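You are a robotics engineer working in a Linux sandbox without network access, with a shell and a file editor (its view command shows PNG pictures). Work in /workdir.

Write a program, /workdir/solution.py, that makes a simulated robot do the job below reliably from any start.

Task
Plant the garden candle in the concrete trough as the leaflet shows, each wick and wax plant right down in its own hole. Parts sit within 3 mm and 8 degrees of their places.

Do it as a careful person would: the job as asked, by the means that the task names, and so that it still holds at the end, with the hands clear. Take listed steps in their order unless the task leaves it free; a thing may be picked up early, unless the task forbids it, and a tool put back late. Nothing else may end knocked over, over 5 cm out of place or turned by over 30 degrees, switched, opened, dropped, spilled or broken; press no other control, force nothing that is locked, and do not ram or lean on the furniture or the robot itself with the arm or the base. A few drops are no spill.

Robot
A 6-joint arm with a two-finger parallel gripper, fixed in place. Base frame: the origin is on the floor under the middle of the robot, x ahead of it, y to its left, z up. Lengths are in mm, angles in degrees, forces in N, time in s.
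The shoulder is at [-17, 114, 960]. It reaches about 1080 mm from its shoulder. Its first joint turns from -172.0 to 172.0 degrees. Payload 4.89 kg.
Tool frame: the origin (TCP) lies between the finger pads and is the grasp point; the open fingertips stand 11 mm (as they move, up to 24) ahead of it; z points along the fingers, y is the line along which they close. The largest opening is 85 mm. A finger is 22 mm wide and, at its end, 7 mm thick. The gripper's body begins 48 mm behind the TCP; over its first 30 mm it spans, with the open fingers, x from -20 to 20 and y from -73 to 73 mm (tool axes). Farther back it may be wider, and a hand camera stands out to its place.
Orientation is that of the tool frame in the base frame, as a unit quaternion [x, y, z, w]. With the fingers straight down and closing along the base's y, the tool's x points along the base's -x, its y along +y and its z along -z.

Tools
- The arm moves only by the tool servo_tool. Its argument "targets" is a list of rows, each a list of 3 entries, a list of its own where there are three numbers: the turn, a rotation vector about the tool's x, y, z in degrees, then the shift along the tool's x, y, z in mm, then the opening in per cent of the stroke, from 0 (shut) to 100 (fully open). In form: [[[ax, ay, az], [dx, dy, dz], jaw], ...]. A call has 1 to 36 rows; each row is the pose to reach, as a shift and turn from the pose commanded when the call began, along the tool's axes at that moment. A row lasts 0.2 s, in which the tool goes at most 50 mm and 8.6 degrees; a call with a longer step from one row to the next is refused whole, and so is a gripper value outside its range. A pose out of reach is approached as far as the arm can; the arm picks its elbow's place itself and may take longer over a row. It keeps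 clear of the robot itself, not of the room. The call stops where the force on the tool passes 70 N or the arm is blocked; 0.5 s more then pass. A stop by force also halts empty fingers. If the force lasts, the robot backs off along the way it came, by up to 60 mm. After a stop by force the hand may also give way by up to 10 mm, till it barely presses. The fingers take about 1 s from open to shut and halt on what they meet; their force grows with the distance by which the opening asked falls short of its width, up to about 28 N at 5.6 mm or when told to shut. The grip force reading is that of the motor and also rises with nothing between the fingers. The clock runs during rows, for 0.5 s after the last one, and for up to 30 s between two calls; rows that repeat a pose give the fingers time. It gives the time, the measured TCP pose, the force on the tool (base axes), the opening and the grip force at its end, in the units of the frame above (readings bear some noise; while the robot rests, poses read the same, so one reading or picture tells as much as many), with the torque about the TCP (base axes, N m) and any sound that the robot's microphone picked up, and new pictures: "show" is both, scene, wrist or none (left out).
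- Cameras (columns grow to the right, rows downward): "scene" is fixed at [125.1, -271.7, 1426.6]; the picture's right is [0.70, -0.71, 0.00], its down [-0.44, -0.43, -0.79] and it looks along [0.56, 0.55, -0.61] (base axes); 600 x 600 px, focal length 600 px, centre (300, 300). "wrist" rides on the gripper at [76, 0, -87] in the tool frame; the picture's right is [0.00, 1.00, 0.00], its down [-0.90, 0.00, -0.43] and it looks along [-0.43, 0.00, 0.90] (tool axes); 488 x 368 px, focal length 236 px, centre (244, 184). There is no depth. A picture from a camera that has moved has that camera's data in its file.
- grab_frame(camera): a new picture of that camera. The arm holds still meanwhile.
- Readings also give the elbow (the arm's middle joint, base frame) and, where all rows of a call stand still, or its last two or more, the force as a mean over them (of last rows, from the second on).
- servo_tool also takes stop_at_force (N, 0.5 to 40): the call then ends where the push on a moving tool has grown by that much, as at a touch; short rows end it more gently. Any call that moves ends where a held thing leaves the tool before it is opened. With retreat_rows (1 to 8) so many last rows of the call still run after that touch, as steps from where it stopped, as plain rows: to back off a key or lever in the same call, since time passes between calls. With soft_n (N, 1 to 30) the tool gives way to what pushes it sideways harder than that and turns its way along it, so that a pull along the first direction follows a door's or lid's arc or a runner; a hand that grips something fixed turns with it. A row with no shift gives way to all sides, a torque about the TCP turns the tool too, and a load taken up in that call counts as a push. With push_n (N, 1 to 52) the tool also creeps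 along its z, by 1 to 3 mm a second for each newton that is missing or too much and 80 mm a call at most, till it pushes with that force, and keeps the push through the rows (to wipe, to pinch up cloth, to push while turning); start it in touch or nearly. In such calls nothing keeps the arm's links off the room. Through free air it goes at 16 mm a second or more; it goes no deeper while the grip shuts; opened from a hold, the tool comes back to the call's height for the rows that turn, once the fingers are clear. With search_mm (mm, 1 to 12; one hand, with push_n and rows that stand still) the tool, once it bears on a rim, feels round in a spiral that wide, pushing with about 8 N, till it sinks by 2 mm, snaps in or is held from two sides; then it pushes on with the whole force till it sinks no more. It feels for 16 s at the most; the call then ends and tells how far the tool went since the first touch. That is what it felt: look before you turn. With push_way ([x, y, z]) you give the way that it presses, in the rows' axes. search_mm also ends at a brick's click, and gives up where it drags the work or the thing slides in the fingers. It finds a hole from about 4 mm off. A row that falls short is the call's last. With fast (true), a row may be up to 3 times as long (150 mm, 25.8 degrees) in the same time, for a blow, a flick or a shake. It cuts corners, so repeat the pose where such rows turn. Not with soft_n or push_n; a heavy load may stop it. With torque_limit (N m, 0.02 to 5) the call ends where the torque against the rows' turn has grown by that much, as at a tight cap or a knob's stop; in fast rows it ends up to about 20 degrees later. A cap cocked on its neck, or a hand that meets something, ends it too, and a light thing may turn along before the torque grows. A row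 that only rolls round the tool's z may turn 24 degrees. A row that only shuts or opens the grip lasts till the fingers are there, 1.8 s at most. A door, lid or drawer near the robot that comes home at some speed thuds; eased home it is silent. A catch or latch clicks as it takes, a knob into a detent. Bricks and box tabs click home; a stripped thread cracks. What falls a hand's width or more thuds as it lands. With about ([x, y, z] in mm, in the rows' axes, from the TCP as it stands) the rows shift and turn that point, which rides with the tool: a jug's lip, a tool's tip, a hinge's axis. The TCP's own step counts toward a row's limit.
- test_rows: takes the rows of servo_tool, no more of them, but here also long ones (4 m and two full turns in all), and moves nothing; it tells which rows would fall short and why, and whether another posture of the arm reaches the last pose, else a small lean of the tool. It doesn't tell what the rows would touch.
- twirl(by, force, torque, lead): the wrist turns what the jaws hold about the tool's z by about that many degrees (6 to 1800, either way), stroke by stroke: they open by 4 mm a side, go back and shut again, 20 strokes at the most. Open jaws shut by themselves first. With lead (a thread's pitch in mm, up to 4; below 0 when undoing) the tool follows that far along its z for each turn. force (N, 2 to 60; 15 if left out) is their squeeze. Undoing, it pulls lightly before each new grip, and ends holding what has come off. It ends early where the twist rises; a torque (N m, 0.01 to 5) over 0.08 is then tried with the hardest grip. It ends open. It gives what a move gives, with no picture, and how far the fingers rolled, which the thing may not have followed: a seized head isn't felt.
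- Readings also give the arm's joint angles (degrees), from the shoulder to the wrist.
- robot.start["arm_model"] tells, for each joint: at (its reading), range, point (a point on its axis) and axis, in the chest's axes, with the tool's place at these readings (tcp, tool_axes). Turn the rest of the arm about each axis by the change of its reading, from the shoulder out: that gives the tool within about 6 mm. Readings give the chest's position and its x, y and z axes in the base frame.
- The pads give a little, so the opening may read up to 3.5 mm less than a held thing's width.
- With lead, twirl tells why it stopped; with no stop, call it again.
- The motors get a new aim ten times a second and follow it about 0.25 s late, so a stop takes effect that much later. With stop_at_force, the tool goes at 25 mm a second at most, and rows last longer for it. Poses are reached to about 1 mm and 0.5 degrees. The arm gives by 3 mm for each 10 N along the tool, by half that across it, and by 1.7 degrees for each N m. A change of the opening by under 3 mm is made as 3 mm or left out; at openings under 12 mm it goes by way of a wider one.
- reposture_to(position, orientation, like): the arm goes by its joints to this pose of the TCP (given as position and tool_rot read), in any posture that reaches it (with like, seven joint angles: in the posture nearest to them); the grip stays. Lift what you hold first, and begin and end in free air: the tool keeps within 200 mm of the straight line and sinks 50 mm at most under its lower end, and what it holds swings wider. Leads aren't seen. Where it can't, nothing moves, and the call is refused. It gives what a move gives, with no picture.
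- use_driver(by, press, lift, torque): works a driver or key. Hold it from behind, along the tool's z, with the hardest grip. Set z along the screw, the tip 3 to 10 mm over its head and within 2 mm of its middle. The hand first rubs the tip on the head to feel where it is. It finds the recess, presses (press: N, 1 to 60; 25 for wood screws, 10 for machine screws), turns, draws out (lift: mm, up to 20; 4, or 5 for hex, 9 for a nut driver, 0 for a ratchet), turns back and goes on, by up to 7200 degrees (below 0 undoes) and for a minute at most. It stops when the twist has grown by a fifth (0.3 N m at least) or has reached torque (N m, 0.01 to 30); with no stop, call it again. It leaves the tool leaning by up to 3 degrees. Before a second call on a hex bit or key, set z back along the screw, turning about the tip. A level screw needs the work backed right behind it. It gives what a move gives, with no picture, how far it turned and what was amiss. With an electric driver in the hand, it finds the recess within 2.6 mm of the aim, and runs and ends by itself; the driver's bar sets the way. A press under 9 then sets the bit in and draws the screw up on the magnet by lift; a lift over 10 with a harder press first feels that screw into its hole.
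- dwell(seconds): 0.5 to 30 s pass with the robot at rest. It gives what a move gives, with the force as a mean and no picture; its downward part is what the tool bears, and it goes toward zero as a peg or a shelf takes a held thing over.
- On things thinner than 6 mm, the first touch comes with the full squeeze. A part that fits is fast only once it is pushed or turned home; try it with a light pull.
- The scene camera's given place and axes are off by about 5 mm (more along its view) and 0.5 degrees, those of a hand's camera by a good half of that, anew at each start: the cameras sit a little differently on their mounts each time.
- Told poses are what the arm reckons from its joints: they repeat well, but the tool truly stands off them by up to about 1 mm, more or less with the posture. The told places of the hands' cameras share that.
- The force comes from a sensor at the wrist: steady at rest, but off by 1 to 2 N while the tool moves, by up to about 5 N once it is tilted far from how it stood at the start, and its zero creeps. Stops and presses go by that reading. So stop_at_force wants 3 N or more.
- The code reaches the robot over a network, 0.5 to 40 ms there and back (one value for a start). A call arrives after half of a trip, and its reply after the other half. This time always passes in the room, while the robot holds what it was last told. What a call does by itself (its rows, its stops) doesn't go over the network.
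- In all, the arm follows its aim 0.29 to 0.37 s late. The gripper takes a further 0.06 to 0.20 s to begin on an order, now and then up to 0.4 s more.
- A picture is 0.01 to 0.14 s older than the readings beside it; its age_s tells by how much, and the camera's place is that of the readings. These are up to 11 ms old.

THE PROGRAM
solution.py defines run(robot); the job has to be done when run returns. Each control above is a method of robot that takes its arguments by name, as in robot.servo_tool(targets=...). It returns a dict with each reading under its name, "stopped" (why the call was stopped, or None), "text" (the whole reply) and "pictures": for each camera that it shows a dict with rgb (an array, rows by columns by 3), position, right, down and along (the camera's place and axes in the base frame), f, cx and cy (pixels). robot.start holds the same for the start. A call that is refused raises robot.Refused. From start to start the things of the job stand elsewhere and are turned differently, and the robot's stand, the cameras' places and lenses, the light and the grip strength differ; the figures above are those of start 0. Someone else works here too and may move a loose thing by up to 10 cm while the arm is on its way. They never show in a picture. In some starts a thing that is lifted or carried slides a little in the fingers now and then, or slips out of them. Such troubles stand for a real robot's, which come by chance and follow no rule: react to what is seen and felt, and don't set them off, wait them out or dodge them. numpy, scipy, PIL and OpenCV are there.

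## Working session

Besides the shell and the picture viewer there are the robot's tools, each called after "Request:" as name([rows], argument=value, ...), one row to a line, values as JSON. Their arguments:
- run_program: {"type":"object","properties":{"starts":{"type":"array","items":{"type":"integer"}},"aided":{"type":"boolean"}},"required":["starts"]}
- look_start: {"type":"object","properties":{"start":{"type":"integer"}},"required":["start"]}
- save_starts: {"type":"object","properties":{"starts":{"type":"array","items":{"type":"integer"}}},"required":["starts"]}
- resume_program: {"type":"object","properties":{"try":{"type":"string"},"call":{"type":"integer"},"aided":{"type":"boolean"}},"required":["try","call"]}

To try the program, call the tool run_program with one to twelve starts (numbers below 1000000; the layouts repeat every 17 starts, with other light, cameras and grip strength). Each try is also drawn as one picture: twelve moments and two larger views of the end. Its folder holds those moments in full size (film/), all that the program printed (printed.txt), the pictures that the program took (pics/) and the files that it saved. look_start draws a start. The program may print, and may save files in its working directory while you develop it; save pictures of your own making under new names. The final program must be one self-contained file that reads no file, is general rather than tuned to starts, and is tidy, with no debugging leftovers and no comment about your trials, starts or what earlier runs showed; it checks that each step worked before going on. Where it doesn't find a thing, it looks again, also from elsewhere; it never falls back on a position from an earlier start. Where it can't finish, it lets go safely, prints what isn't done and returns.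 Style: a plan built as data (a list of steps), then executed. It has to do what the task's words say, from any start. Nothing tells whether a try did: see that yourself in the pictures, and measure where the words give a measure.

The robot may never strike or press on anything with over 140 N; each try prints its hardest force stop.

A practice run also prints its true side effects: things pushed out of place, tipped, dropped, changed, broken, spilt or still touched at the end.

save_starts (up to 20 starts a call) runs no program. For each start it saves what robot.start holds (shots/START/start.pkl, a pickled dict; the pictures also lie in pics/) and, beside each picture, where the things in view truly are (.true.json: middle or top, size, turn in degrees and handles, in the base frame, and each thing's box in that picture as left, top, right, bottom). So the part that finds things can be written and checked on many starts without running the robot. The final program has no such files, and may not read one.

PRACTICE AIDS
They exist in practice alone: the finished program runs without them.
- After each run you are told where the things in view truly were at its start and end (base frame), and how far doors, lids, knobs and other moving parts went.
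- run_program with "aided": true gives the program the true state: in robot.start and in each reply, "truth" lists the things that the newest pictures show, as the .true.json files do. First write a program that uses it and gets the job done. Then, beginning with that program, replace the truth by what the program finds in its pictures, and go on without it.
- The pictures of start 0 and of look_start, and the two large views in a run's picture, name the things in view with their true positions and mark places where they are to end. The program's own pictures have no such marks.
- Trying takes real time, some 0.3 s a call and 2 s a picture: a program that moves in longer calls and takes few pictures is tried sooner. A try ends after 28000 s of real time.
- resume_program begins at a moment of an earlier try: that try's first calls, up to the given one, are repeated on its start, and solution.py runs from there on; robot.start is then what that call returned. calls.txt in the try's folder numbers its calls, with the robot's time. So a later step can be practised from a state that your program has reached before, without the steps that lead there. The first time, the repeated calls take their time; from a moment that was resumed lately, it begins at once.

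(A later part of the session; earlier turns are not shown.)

View /workdir/pics/sheet0.png

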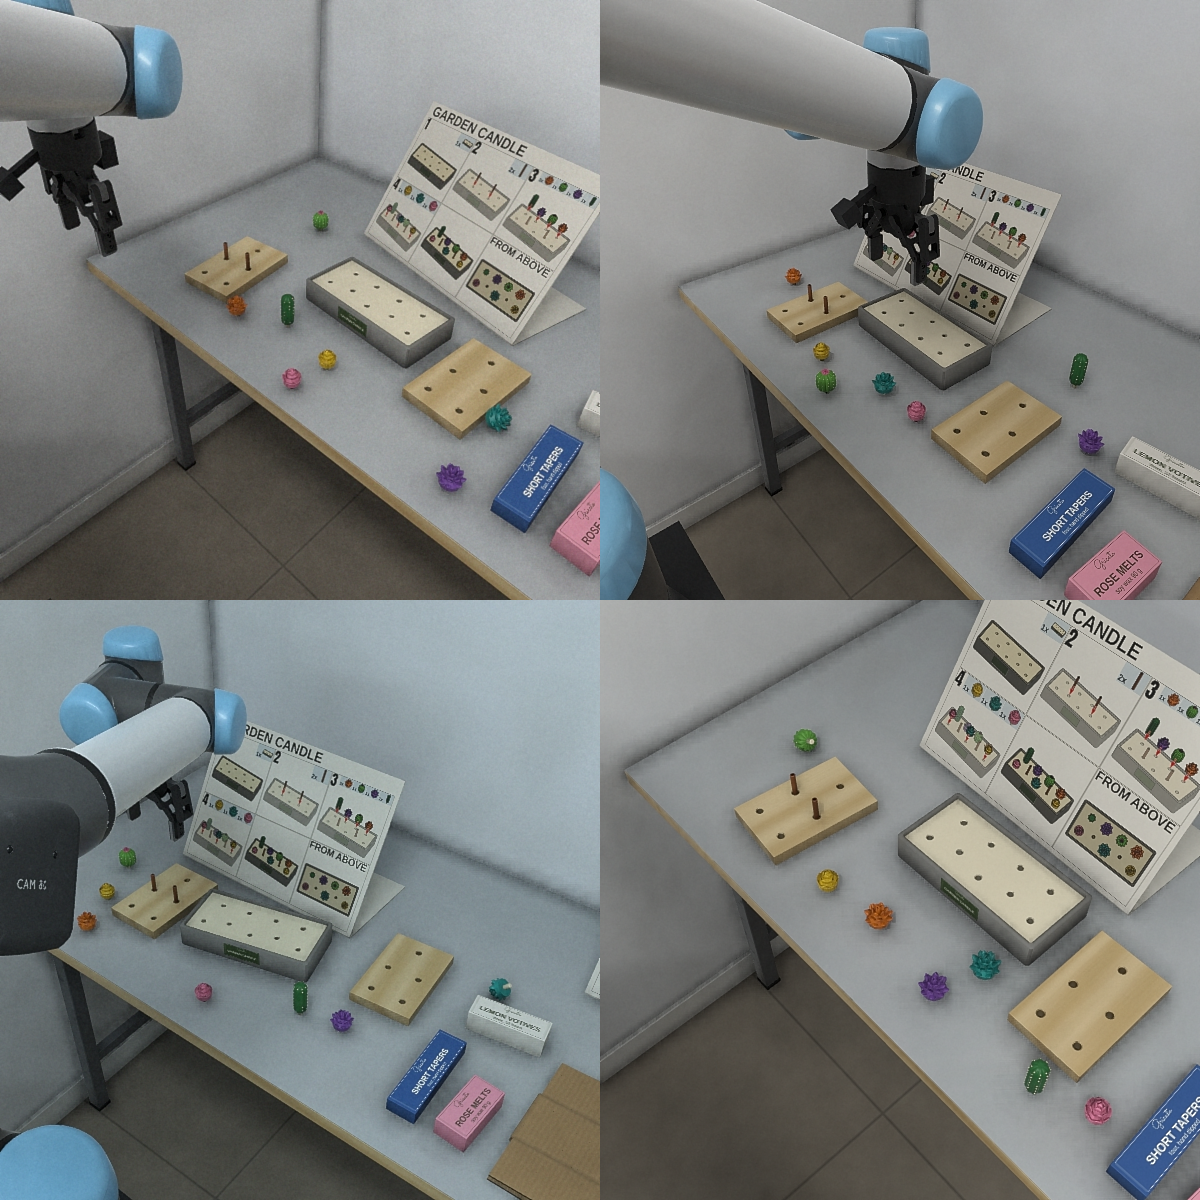

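View /workdir/pics/sheet1.png

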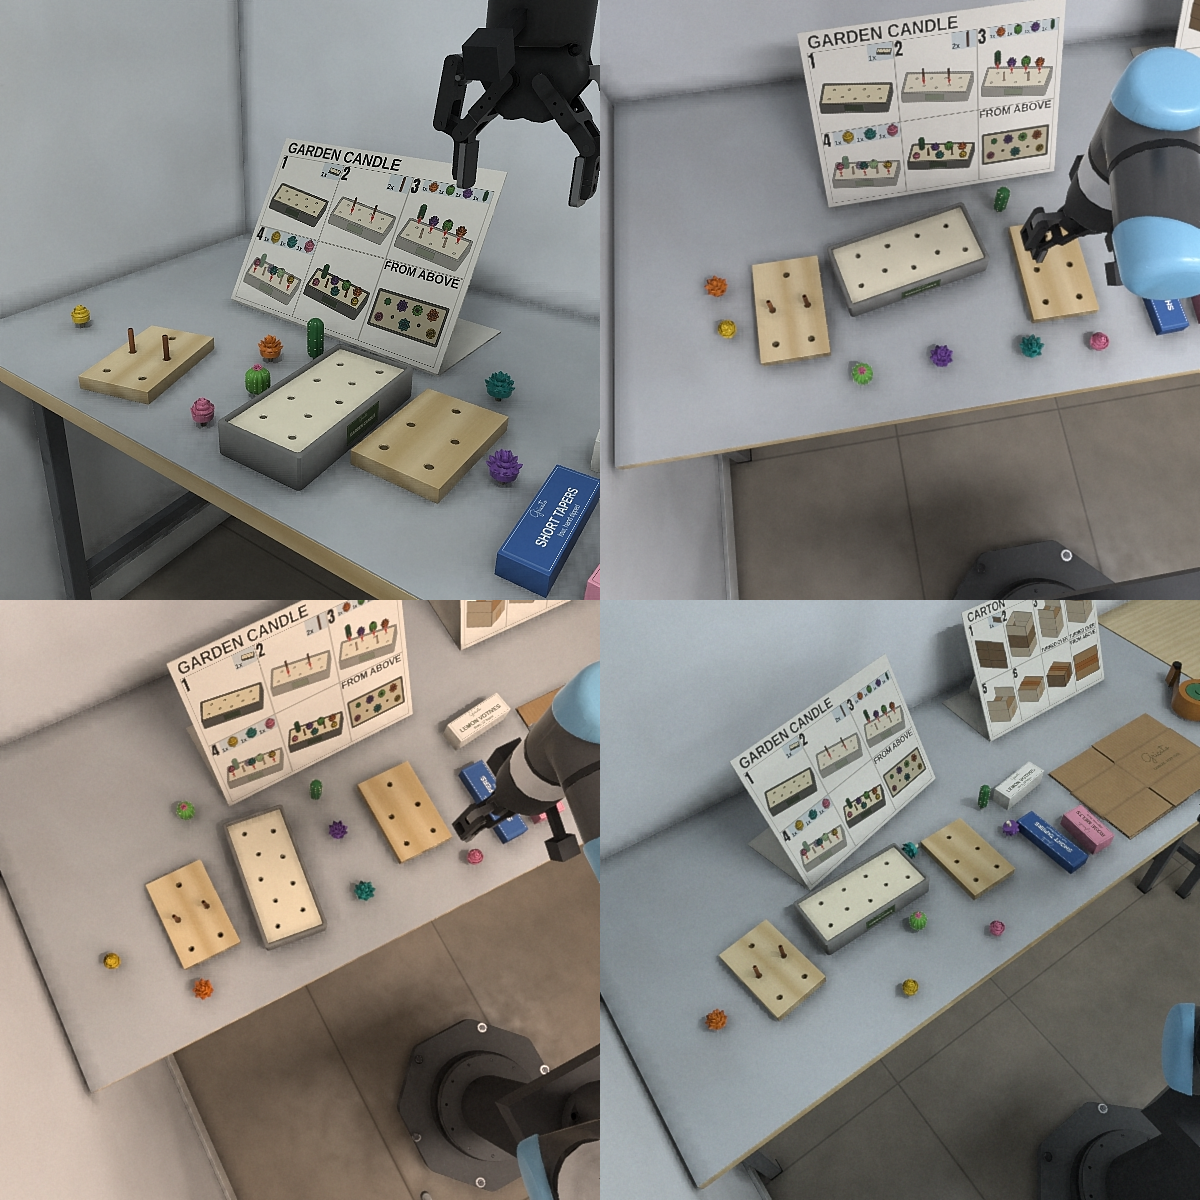

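View /workdir/pics/sheet2.png

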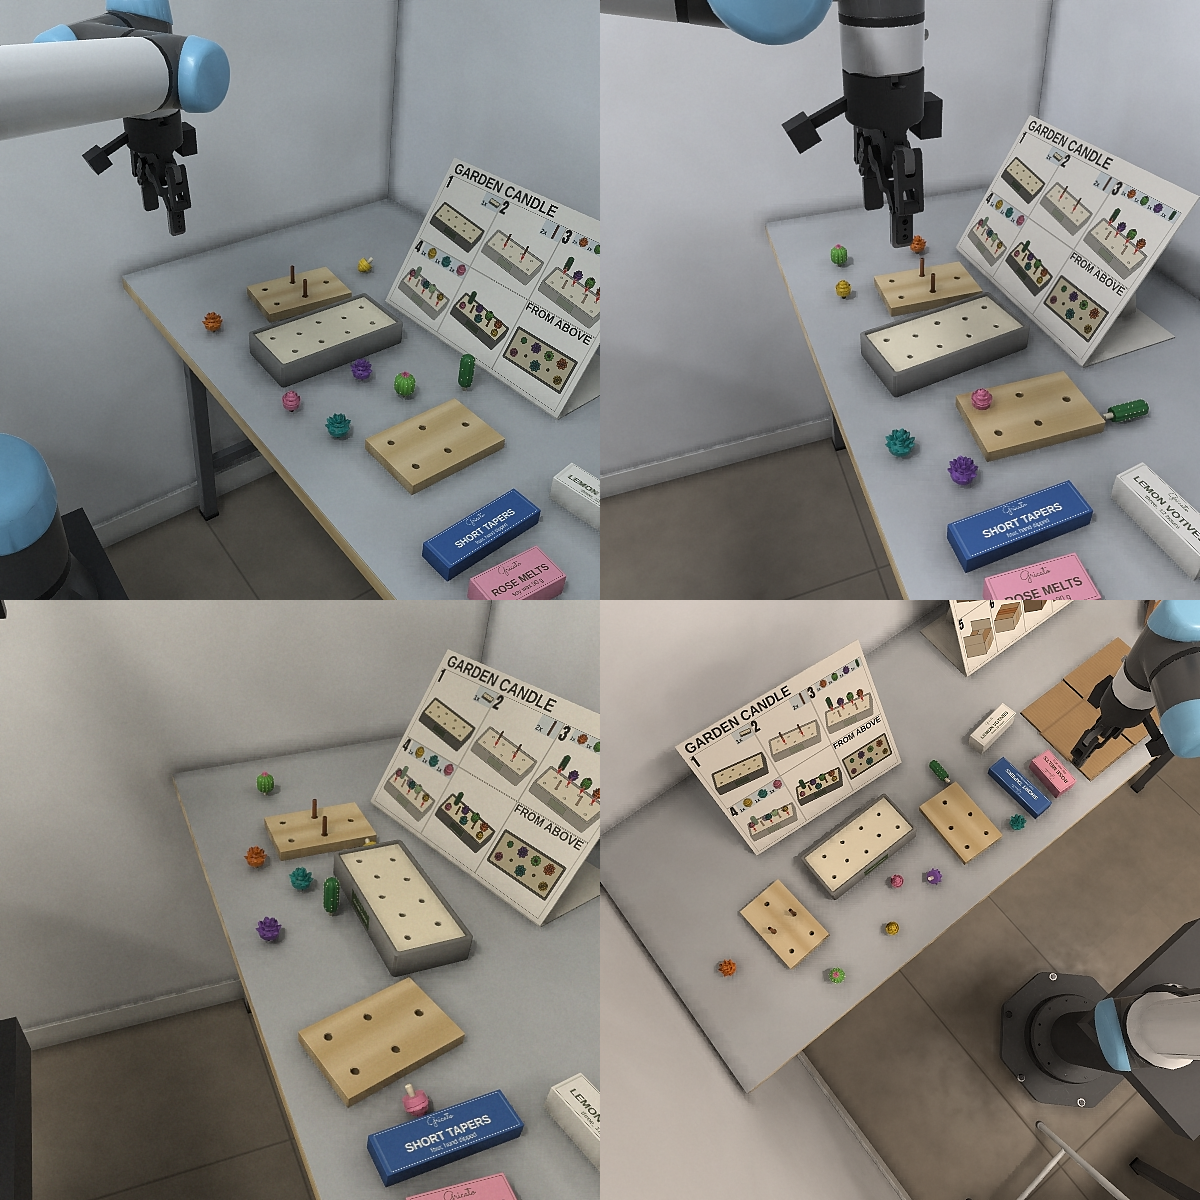

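View /workdir/pics/sheet3.png

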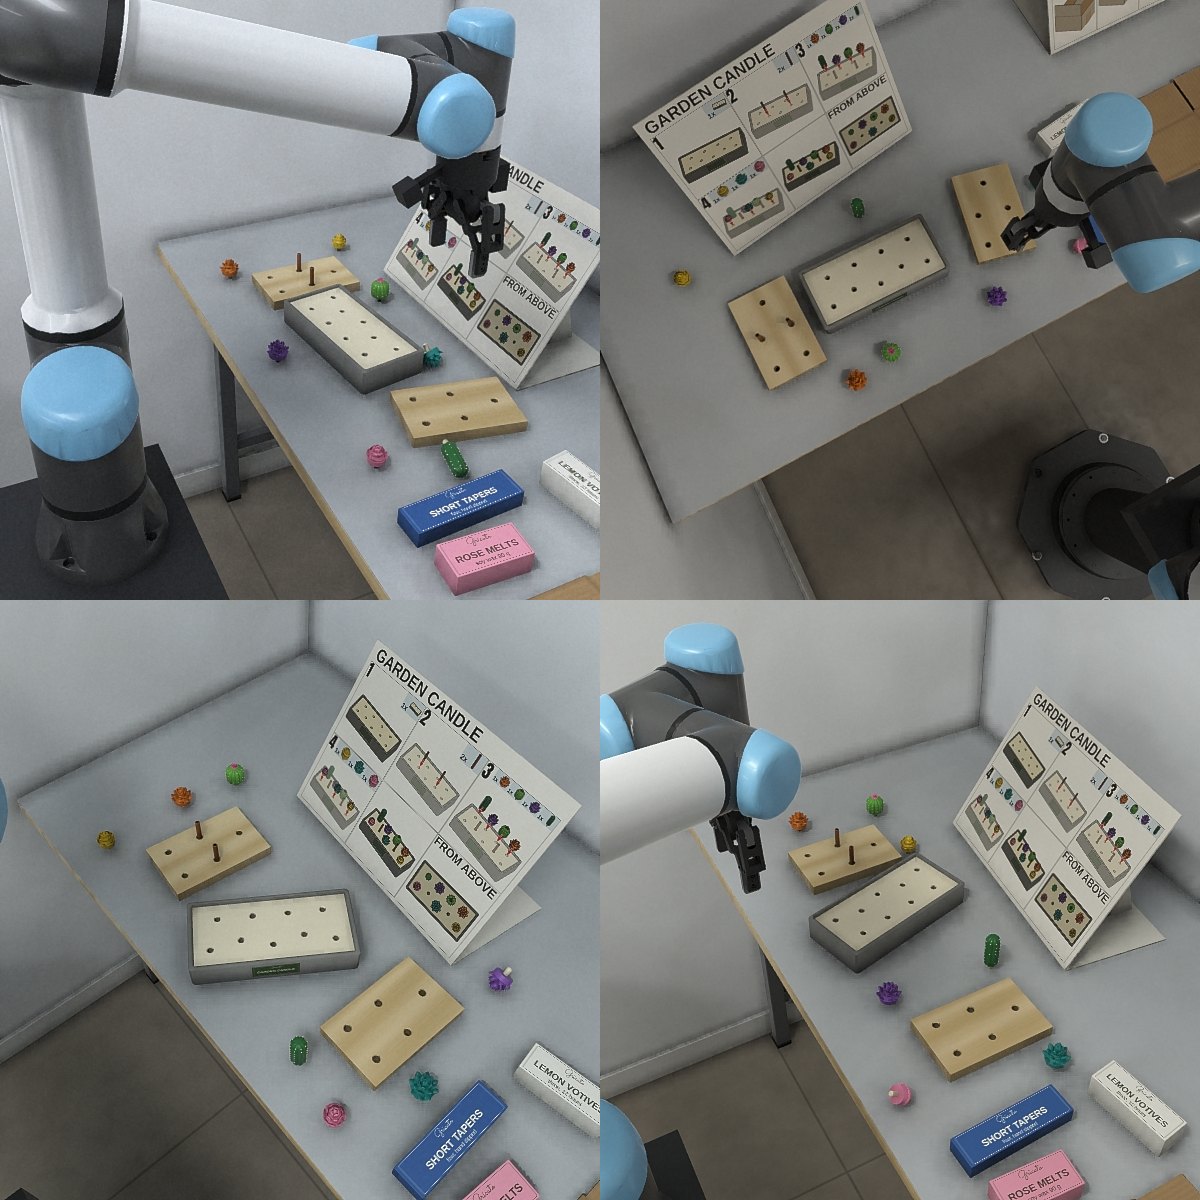

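```bash
mkdir -p /workdir/dev; cd /workdir; cat > dev/base0.py <<'EOF'
import numpy as np, pickle, time
from scipy.spatial.transform import Rotation as Rot

def rz(a): return Rot.from_euler('z',a,degrees=True).as_matrix()
def ry(a): return Rot.from_euler('y',a,degrees=True).as_matrix()
def rx(a): return Rot.from_euler('x',a,degrees=True).as_matrix()
DOWN=np.diag([-1.,1.,-1.])
CAM=np.array([76.,0,-87])
class Arm:
    def __init__(s,robot):
        s.r=robot; s.last=robot.start
        s.p=np.array(s.last['position'],float); s.R=Rot.from_quat(s.last['tool_rot']).as_matrix(); s.jaw=100
        s.log=[]
    def go(s,p=None,R=None,jaw=None,step=40,turn=8,hold=0,**kw):
        p=s.p if p is None else np.array(p,float); R=s.R if R is None else R
        if jaw is not None: s.jaw=jaw
        while True:
            d=s.R.T@(p-s.p); rv=Rot.from_matrix(s.R.T@R).as_rotvec(degrees=True)
            n=max(1,int(np.ceil(max(np.linalg.norm(d)/step,np.linalg.norm(rv)/turn))))
            m=min(n,30)
            rows=[[list(rv*i/n),list(d*i/n),s.jaw] for i in range(1,m+1)]
            if m==n: rows+=[rows[-1]]*hold
            k=dict(kw)
            if m<n: k.pop('show',None)
            o=s.r.servo_tool(targets=rows,**k); s.last=o; s.log.append(o)
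            s.p=s.p+s.R@d*m/n; s.R=s.R@Rot.from_rotvec(rv*m/n,degrees=True).as_matrix()
            Rm=Rot.from_quat(o['tool_rot']).as_matrix()
            print('go',np.round(s.p,1),'err',np.round(np.array(o['position'])-s.p,1),np.round(Rot.from_matrix(s.R.T@Rm).as_rotvec(degrees=True),2),o['stopped'],o['ft_force'],o['width'],o['finger_force'],o['clock'],o['joint angles'])
            if o['stopped']:
                s.p=np.array(o['position'],float); s.R=Rm
                print(o['text']); return o
            if m==n: return o
    def look(s,target,dist,yaw=0,pitch=0,show='wrist'):
        R=rz(yaw)@ry(-pitch)@DOWN
        al=R@np.array([-.4294,0,.9031])
        return s.go(np.array(target)-al*dist-R@CAM,R,show=show)
    def save(s):
        pickle.dump([s.r.start]+s.log,open('log.pkl','wb'))
EOF
cat > dev/e1.py <<'EOF'
def run(robot):
    a=Arm(robot)
    print(robot.start.keys()); print(robot.start.get('truth'))
    a.go([600,220,1000],show='both')
    a.look([960,330,873],260,0,35)
    a.look([960,220,873],220,0,35)
    a.look([816,220,783],230,0,-10)
    a.look([816,220,783],200,0,-25.4)
    a.go([600,220,1000],DOWN)
    for t in [[589,205,759],[646,401,759]]:
        a.look(t,190,0,-25.4)
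        a.look(t,170,0,0)
        a.look(t,170,0,35)
        a.go(a.p+[0,0,100])
    a.go([560,100,1000],DOWN)
    a.look([745,-61,756],190,0,-25.4)
    a.look([745,-61,756],170,0,0)
    a.look([745,-61,756],170,60,10)
    a.look([745,-61,756],170,-60,10,show='both')
    print(a.last['text'])
    a.save()
EOF
cat dev/base0.py dev/e1.py > solution.py
```

```text
(no output)
```

Request:
run_program(starts=[0], aided=true)

```text
start 0: the program ran to its end; ended at 36 s after 19 calls; force stops 0; side effects: none; picture: runs/003_start0/film.png
truly, at the start (base frame, mm): concrete candle trough middle [816.0, 220.0, 763.0], turned -95.0 degrees; tall wax cactus middle [687.0, 313.0, 775.0], turned 107.0 degrees; purple wax rosette middle [606.0, -72.0, 759.0], turned 71.0 degrees; round wax cactus middle [966.0, 495.0, 764.0], turned -84.0 degrees; orange wax rosette middle [646.0, 401.0, 759.0], turned -171.0 degrees; pink wax bloom middle [589.0, 205.0, 759.0], turned 123.0 degrees; teal wax rosette middle [745.0, -61.0, 756.0], turned -35.0 degrees; yellow wax bloom middle [659.0, 195.0, 759.0], turned -174.0 degrees; wooden tube wick middle [733.0, 532.0, 771.0], turned -84.0 degrees; wooden tube wick middle [739.0, 475.0, 771.0], turned -84.0 degrees; plant board middle [736.0, 504.0, 750.0], turned -84.0 degrees
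truly, at the end (base frame, mm): concrete candle trough middle [816.0, 220.0, 763.0], turned -95.0 degrees; tall wax cactus middle [687.0, 313.0, 775.0], turned 107.0 degrees; purple wax rosette middle [606.0, -72.0, 759.0], turned 71.0 degrees; orange wax rosette middle [646.0, 401.0, 759.0], turned -171.0 degrees; pink wax bloom middle [589.0, 205.0, 759.0], turned 123.0 degrees; teal wax rosette middle [745.0, -61.0, 756.0], turned -35.0 degrees; yellow wax bloom middle [659.0, 195.0, 759.0], turned -174.0 degrees; wooden tube wick middle [739.0, 475.0, 771.0], turned -84.0 degrees; plant board middle [778.0, 9.0, 750.0], turned -95.0 degrees; blue taper box middle [698.0, -150.0, 753.0], turned 2.0 degrees; pink melt box middle [673.0, -235.0, 757.0], turned -4.0 degrees; white votive box middle [858.0, -205.0, 760.0], turned -82.0 degrees; brown carton left wall middle [728.0, -375.0, 748.0], turned to 2.0 degrees (shut 90.0, open 0.0); brown carton left top flap middle [813.0, -375.0, 748.0], turned to 0.0 degrees (shut 90.0, open 0.0); brown carton left bottom flap middle [643.0, -375.0, 748.0], turned to 0.0 degrees (shut 90.0, open 0.0); brown carton middle [728.0, -405.0, 742.0], turned -90.0 degrees
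truly, parts that move: brown carton left wall turns from 90 (shut) to 0 (open) degrees: 2 at the start, 2 to 2 on the way, 2 at the end; brown carton left top flap turns from 90 (shut) to 0 (open) degrees: 0 at the start, 0 to 0 on the way, 0 at the end; brown carton left bottom flap turns from 90 (shut) to 0 (open) degrees: 0 at the start, 0 to 0 on the way, 0 at the end
4] None [-0.4, 0.9, -0.4] 85.1 0.1 8.6 [5.6, 75.7, 0.0, 3.4, 57.0, 87.9, 5.3]
go [ 600.  220. 1000.] err [-14.    0.3  -7.1] [ 0.   -2.98  0.23] None [0.3, -0.4, 0.3] 85.1 0.1 11.1 [9.3, 10.8, 0.0, 101.4, 115.2, 90.5, 9.5]
go [620.2 205.  837.8] err [-5.4 -0.2 -5.8] [-0.03 -3.03  0.11] None [-0.3, 0.8, -0.1] 85.1 0.0 12.7 [6.2, 35.1, 0.0, 88.0, 100.8, 87.6, 5.8]
go [592.  205.  825.5] err [-3.5 -0.1 -7.5] [ 0.   -3.09  0.11] None [0.7, 0.3, 0.6] 85.1 0.0 14.2 [7.7, 24.6, 0.0, 113.6, 141.2, 90.4, 7.8]
go [553.3 205.  815.2] err [-4.3 -0.4 -9.1] [ 0.   -3.17  0.  ] None [1.6, -0.7, 2.0] 85.1 0.0 16.0 [11.3, 31.9, 0.0, 137.9, 207.4, 97.0, 8.9]
go [553.3 205.  915.2] err [-9.3 -0.3 -9.4] [ 0.   -3.07  0.  ] None [1.3, -0.8, 1.2] 85.1 0.1 17.2 [11.5, 12.6, 0.0, 137.3, 187.4, 97.0, 9.1]
go [677.2 401.  837.8] err [-5.3  0.2 -3.6] [ 0.36 -3.03 -0.04] None [-0.2, 0.6, -0.4] 85.1 0.1 19.5 [20.2, 52.2, 0.0, 56.6, 87.5, 82.7, 18.7]
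go [649.  401.  825.5] err [-4.2  0.1 -3.8] [-0.23 -2.86 -0.11] None [0.1, 0.2, 0.5] 85.1 0.1 20.9 [23.9, 39.2, 0.0, 86.8, 128.8, 90.9, 23.7]
go [610.3 401.  815.2] err [-3.5 -0.1 -6. ] [ 0.03 -3.03  0.11] None [1.5, -1.1, 1.5] 85.1 0.0 22.6 [31.5, 39.9, 0.0, 110.6, 184.2, 108.8, 26.0]
go [610.3 401.  915.2] err [-8.8 -0.1 -6.1] [ 0.18 -3.03  0.18] None [1.6, -1.1, 0.9] 85.1 0.1 23.9 [31.8, 27.9, 0.0, 110.0, 171.4, 109.0, 26.2]
go [ 560.  100. 1000.] err [-13.7   0.2  -9.5] [-0.46 -3.21 -0.11] None [0.1, 0.4, 0.6] 85.1 0.1 26.1 [-4.4, 0.7, 0.0, 113.1, 116.9, 89.4, -4.4]
go [776.2 -61.  834.8] err [-4.8  0.2  2.3] [-0.06 -3.14 -0.25] None [-0.4, 1.1, -0.6] 85.1 0.0 28.4 [-13.9, 51.1, 0.0, 58.0, 87.5, 95.2, -13.1]
go [748.  -61.  822.5] err [-4.3 -0.6  1.1] [ 0.11 -2.86 -0.11] None [0.6, 0.2, 0.4] 85.1 0.1 29.9 [-16.7, 36.4, 0.0, 91.7, 130.9, 89.3, -16.7]
go [740.7 -68.4 822. ] err [-4.1  0.2  0.5] [ 2.34 -1.48 -0.55] None [0.8, 0.4, 0.7] 85.1 0.0 32.1 [-21.1, 34.8, 0.0, 96.1, 135.1, 79.0, -81.0]
go [740.7 -53.6 822. ] err [-4.4  0.2  0.6] [-2.78 -1.77  0.49] None [0.4, -0.5, 0.4] 85.1 0.1 35.8 [-13.6, 34.8, 0.0, 98.2, 143.2, 96.5, 46.2]
clock: 35.8
position: [736.3, -53.4, 822.6]
tool_rot: [0.499, 0.86, -0.03, 0.101]
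ft_force: [0.4, -0.5, 0.4]
torque: [0.08, 0.05, 0.01]
width: 85.1
finger_force: 0.1
joint angles: [-13.6, 34.8, 0.0, 98.2, 143.2, 96.5, 46.2]
elbow: [296.9, -50.0, 1308.9]
joints allow a turn about the tool's z of: [130.0, -220.0]
chest position: [0.0, 0.1, 959.9]
chest axes: [[1.0, 0.0, 0.0], [0.0, 1.0, 0.0], [0.0, 0.0, 1.0]]
```

```bash
cd /workdir; head -c 3500 runs/003_start0/printed.txt | cut -c1-400; ls runs/003_start0 runs/003_start0/pics; cat runs/003_start0/calls.txt | cut -c1-250 | head -8
cat > dev/mont.py <<'EOF'
import sys
from PIL import Image, ImageDraw
out=sys.argv[1]; cols=int(sys.argv[2]); sc=float(sys.argv[3]); fs=sys.argv[4:]
ims=[Image.open(f).convert('RGB') for f in fs]
ims=[i.resize((int(i.width*sc),int(i.height*sc)),Image.LANCZOS) for i in ims]
w=max(i.width for i in ims); h=max(i.height for i in ims)
W=Image.new('RGB',(w*cols,h*((len(ims)+cols-1)//cols)))
for k,i in enumerate(ims):
    ImageDraw.Draw(i).text((2,2),fs[k].split('/')[-1],fill=(255,255,0))
    W.paste(i,((k%cols)*w,(k//cols)*h))
W.save(out)
EOF
python3 dev/mont.py pics/m.png 3 1 runs/003_start0/pics/*wrist.png
```

```text
dict_keys(['stopped', 'text', 'clock', 'position', 'tool_rot', 'ft_force', 'torque', 'width', 'finger_force', 'joint angles', 'elbow', 'chest position', 'chest axes', 'truth', 'pictures', 'arm_model'])
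[{'name': 'concrete candle trough', 'centre': [816.0, 220.0, 763.0], 'size': [250.0, 120.0, 46.0], 'yaw': -95.0, 'tilt': 0, 'foot_top_z': [740.0, 786.0]}, {'name': 'tall wax cactus', 'centre': [687.0, 313.0, 775.0], 'size': [24.0, 24.0, 71.0], 'yaw': 107.0, 'tilt': 0, 'foot_top_z': [740.0, 811.0]}, {'name': 'purple wax rosette', 'centre': [606.0, -72.0, 759.0], 'size': [38.0, 38.0, 39.0], 'yaw': 7
go [ 600.  220. 1000.] err [ 0.   0.1 -0.4] [-0.11  0.23 -0.11] None [0.1, 0.5, 0.0] 85.1 0.1 2.1 [8.8, 13.4, 0.0, 96.2, 109.4, 89.9, 8.8]
go [846.  330.  973.6] err [-0.4  0.5  0.2] [0.25 0.2  0.04] None [0.6, -1.3, 1.6] 85.1 0.1 4.2 [16.5, 40.6, 0.0, 74.5, 148.7, 99.5, 13.7]
go [880.8 220.  953.9] err [-0.   0.5  0. ] [ 0.03 -0.02  0.11] None [1.4, -1.0, 1.3] 85.1 0.1 5.4 [7.2, 40.7, 0.0, 77.7, 153.3, 94.2, 6.0]
go [814.5 220.  905.8] err [-0.2 -0.1  0.2] [-0.12 -0.02  0.1 ] None [-0.1, 0.2, 0.2] 85.1 0.0 7.3 [6.1, 50.9, 0.0, 48.8, 89.8, 88.8, 6.1]
go [847.2 220.  871.8] err [-6.6  0.2  5.8] [ 0.09 -3.14  0.14] None [-0.4, 0.9, -0.4] 85.1 0.1 8.6 [5.6, 75.7, 0.0, 3.4, 57.0, 87.9, 5.3]
go [ 600.  220. 1000.] err [-14.    0.3  -7.1] [ 0.   -2.98  0.23] None [0.3, -0.4, 0.3] 85.1 0.1 11.1 [9.3, 10.8, 0.0, 101.4, 115.2, 90.5, 9.5]
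go [620.2 205.  837.8] err [-5.4 -0.2 -5.8] [-0.03 -3.03  0.11] None [-0.3, 0.8, -0.1] 85.1 0.0 12.7 [6.2, 35.1, 0.0, 88.0, 100.8, 87.6, 5.8]
go [592.  205.  825.5] err [-3.5 -0.1 -7.5] [ 0.   -3.09  0.11] None [0.7, 0.3, 0.6] 85.1 0.0 14.2 [7.7, 24.6, 0.0, 113.6, 141.2, 90.4, 7.8]
go [553.3 205.  815.2] err [-4.3 -0.4 -9.1] [ 0.   -3.17  0.  ] None [1.6, -0.7, 2.0] 85.1 0.0 16.0 [11.3, 31.9, 0.0, 137.9, 207.4, 97.0, 8.9]
go [553.3 205.  915.2] err [-9.3 -0.3 -9.4] [ 0.   -3.07  0.  ] None [1.3, -0.8, 1.2] 85.1 0.1 17.2 [11.5, 12.6, 0.0, 137.3, 187.4, 97.0, 9.1]
go [677.2 401.  837.8] err [-5.3  0.2 -3.6] [ 0.36 -3.03 -0.04] None [-0.2, 0.6, -0.4] 85.1 0.1 19.5 [20.2, 52.2, 0.0, 56.6, 87.5, 82.7, 18.7]
go [649.  401.  825.5] err [-4.2  0.1 -3.8] [-0.23 -2.86 -0.11] None [0.1, 0.2, 0.5] 85.1 0.1 20.9 [23.9, 39.2, 0.0, 86.8, 128.8, 90.9
runs/003_start0:
calls.txt
film
film.png
log.pkl
pics
printed.txt
solution.py

runs/003_start0/pics:
000_scene.json
000_scene.png
000_wrist.json
000_wrist.png
001_scene.json
001_scene.png
001_wrist.json
001_wrist.png
002_wrist.json
002_wrist.png
003_wrist.json
003_wrist.png
004_wrist.json
004_wrist.png
006_wrist.json
006_wrist.png
008_wrist.json
008_wrist.png
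010_wrist.json
010_wrist.png
011_wrist.json
011_wrist.png
013_wrist.json
013_wrist.png
015_wrist.json
015_wrist.png
016_wrist.json
016_wrist.png
020_wrist.json
020_wrist.png
021_wrist.json
021_wrist.png
022_wrist.json
022_wrist.png
024_scene.json
024_scene.png
024_wrist.json
024_wrist.png
1 2.1 s servo_tool
2 4.2 s servo_tool
3 5.4 s servo_tool
4 7.3 s servo_tool
5 8.6 s servo_tool
6 11.1 s servo_tool
7 12.7 s servo_tool
8 14.2 s servo_tool
```

View /workdir/pics/m.png

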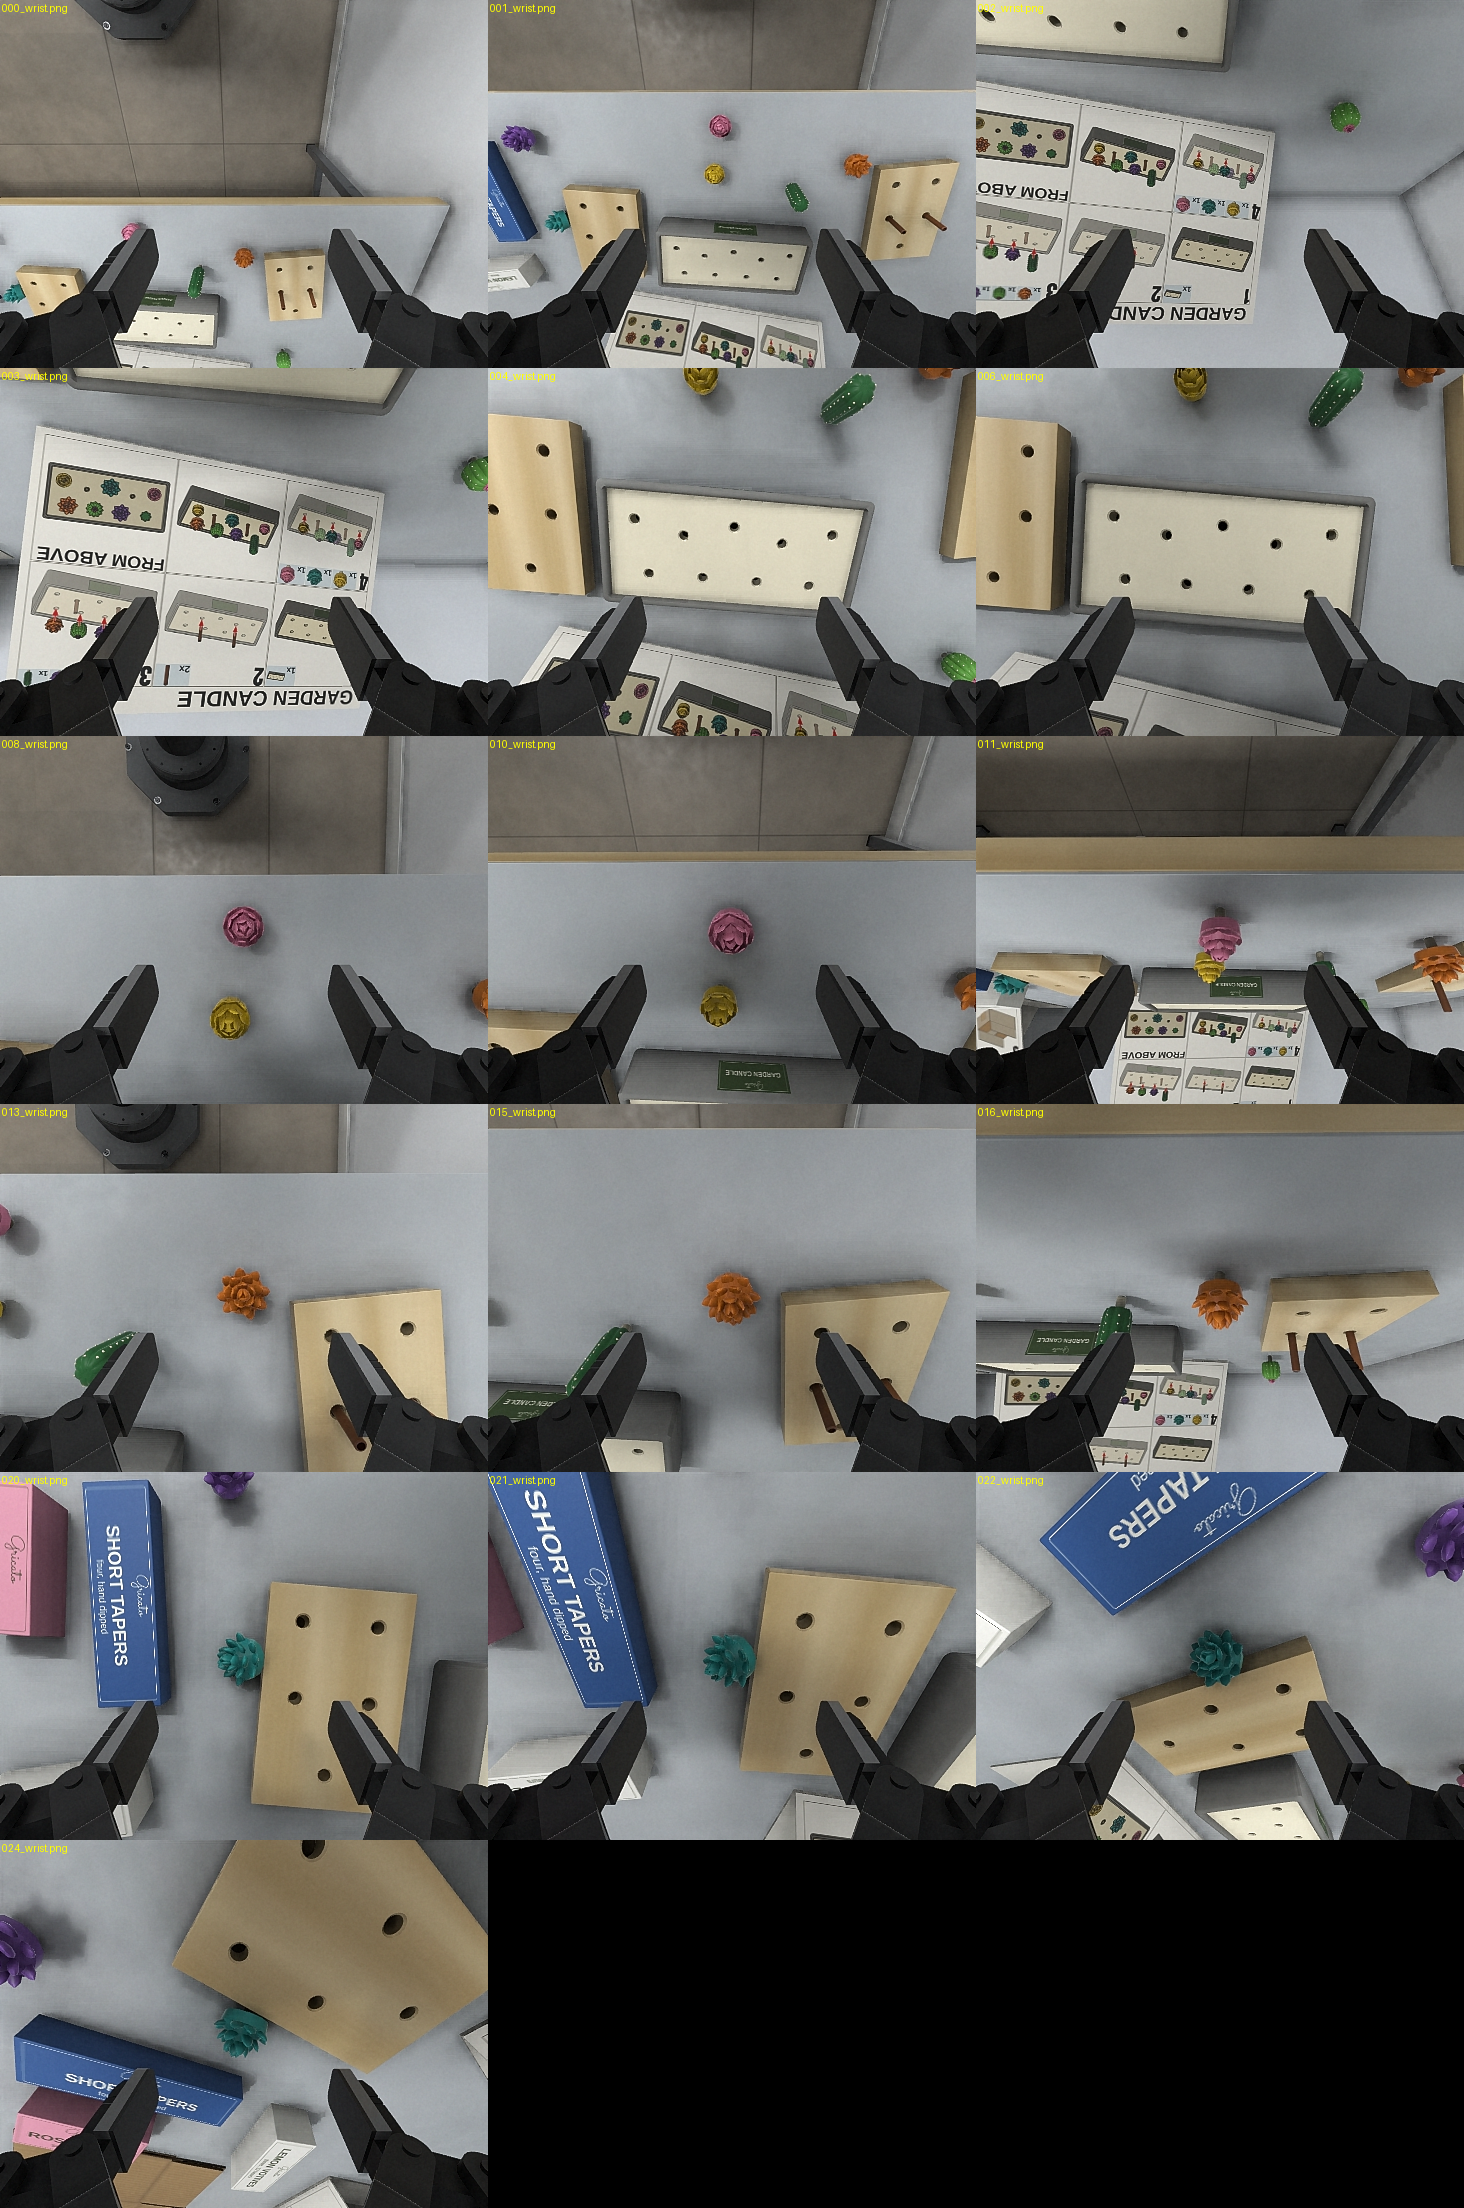

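```bash
cd /workdir; python3 -c "
from PIL import Image
P='runs/003_start0/pics/'
L=[('011',243,200),('016',243,200),('008',243,190),('013',243,190),('020',240,188),('021',240,188),('022',240,188),('024',240,192)]
W=Image.new('RGB',(1440,720))
for k,(n,u,v) in enumerate(L):
    W.paste(Image.open(P+n+'_wrist.png').crop((u-45,v-45,u+45,v+45)).rotate(180).resize((360,360),Image.BICUBIC),((k%4)*360,(k//4)*360))
W.save('pics/m.png')
Image.open(P+'003_wrist.png').rotate(180).crop((80,20,488,330)).resize((1224,930),Image.BICUBIC).save('pics/m2.png')
"; ls runs/003_start0/film
```

```text
00_0s.png
01_2s.png
02_2s.png
03_7s.png
04_13s.png
05_19s.png
06_19s.png
07_26s.png
08_32s.png
09_36s.png
10_36s.png
11_36s.png
```

View /workdir/pics/m.png

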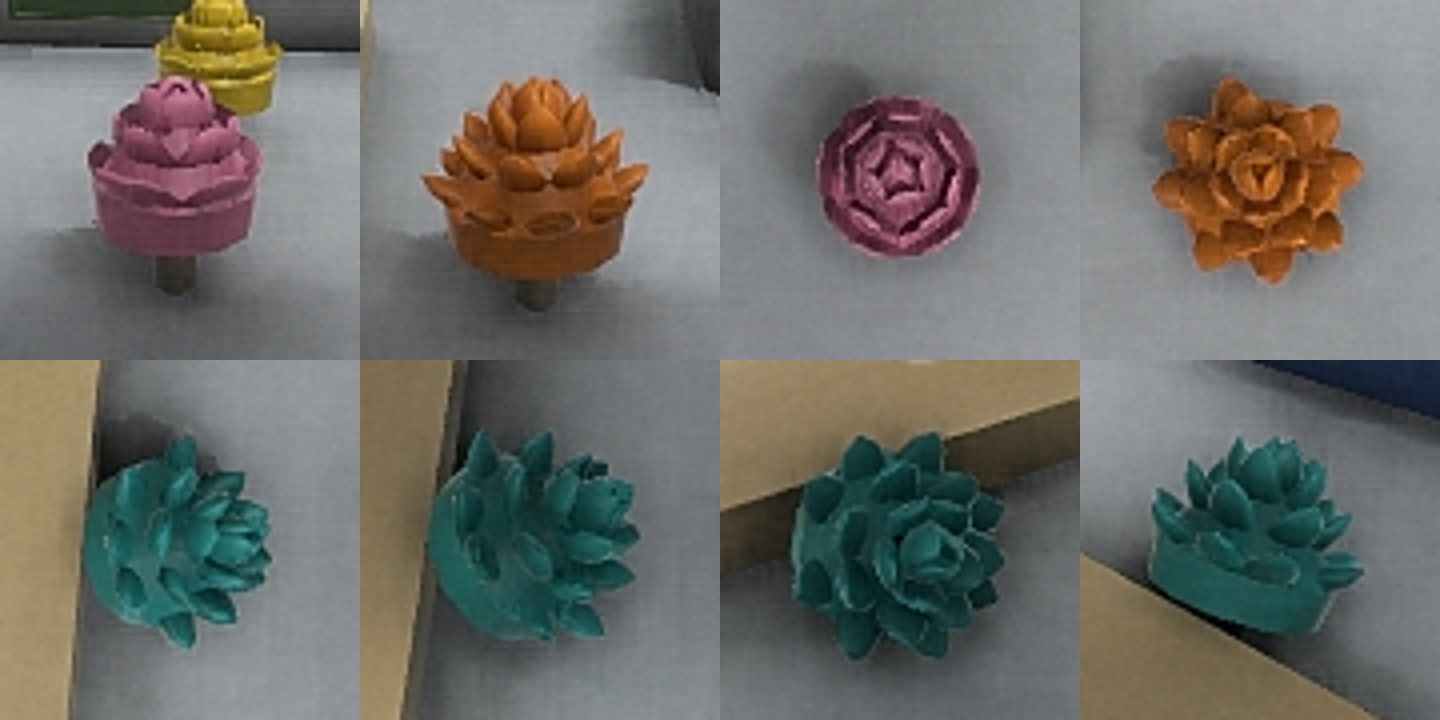

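View /workdir/pics/m2.png

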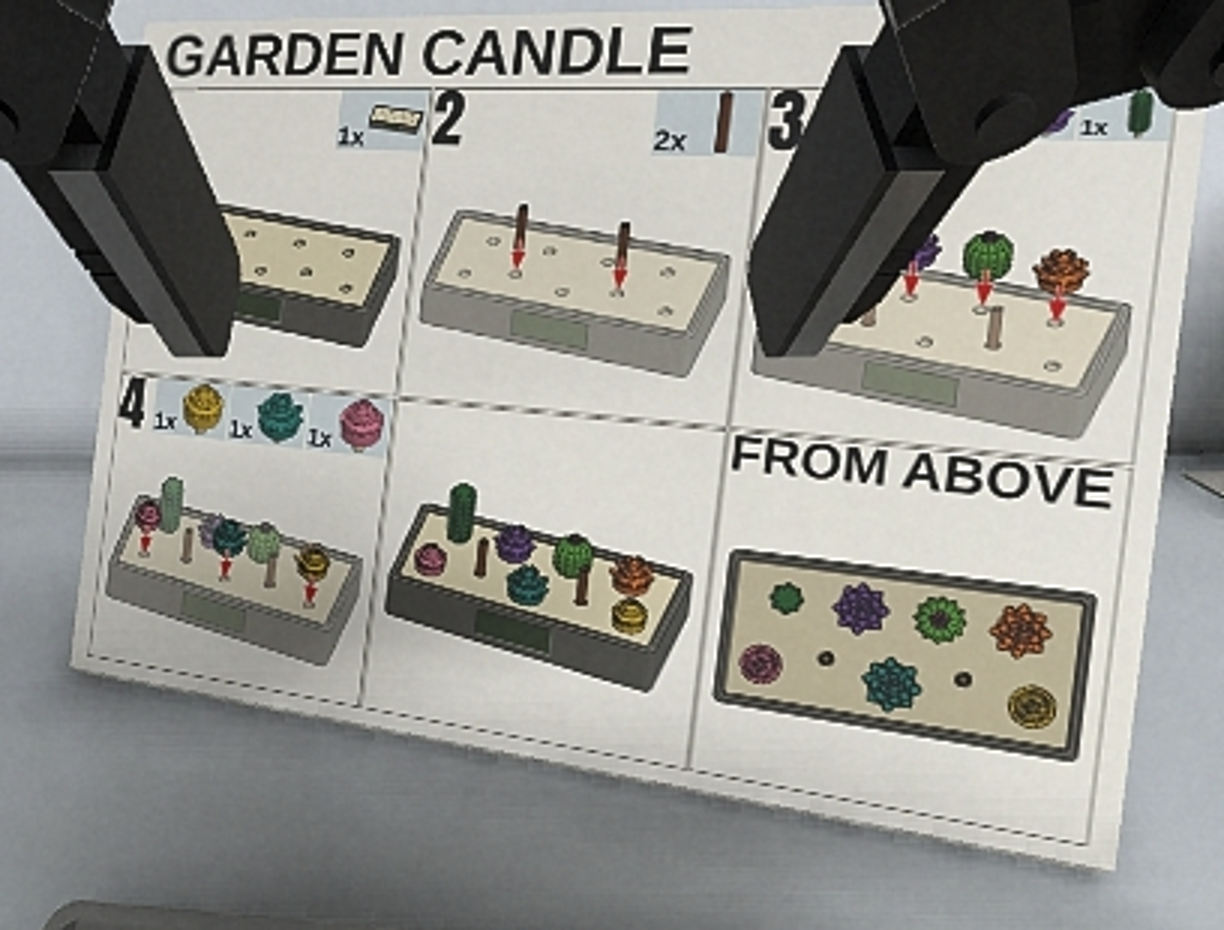

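View /workdir/runs/003_start0/film.png

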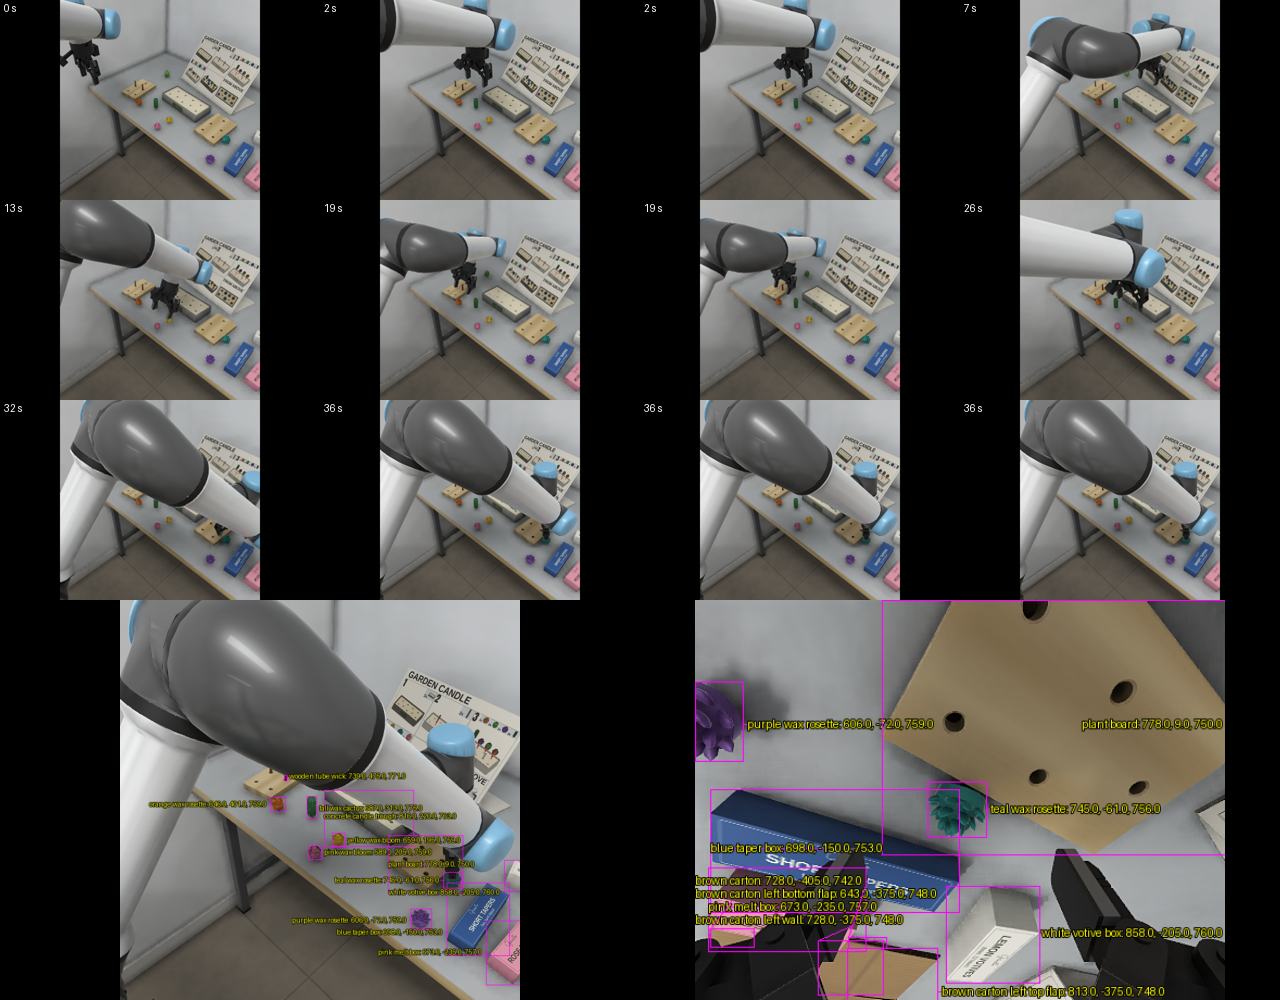

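Request:
save_starts(starts=[17,18,19,20,21,22,23,24,25,26,27,28,29,30,31,32,33])

```text
shots/17: start.pkl, pics/000_scene.true.json, pics/000_wrist.true.json
shots/18: start.pkl, pics/000_scene.true.json, pics/000_wrist.true.json
shots/19: start.pkl, pics/000_scene.true.json, pics/000_wrist.true.json
shots/20: start.pkl, pics/000_scene.true.json, pics/000_wrist.true.json
shots/21: start.pkl, pics/000_scene.true.json, pics/000_wrist.true.json
shots/22: start.pkl, pics/000_scene.true.json, pics/000_wrist.true.json
shots/23: start.pkl, pics/000_scene.true.json, pics/000_wrist.true.json
shots/24: start.pkl, pics/000_scene.true.json, pics/000_wrist.true.json
shots/25: start.pkl, pics/000_scene.true.json, pics/000_wrist.true.json
shots/26: start.pkl, pics/000_scene.true.json, pics/000_wrist.true.json
shots/27: start.pkl, pics/000_scene.true.json, pics/000_wrist.true.json
shots/28: start.pkl, pics/000_scene.true.json, pics/000_wrist.true.json
shots/29: start.pkl, pics/000_scene.true.json, pics/000_wrist.true.json
shots/30: start.pkl, pics/000_scene.true.json, pics/000_wrist.true.json
shots/31: start.pkl, pics/000_scene.true.json, pics/000_wrist.true.json
shots/32: start.pkl, pics/000_scene.true.json, pics/000_wrist.true.json
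shots/33: start.pkl, pics/000_scene.true.json, pics/000_wrist.true.json
```

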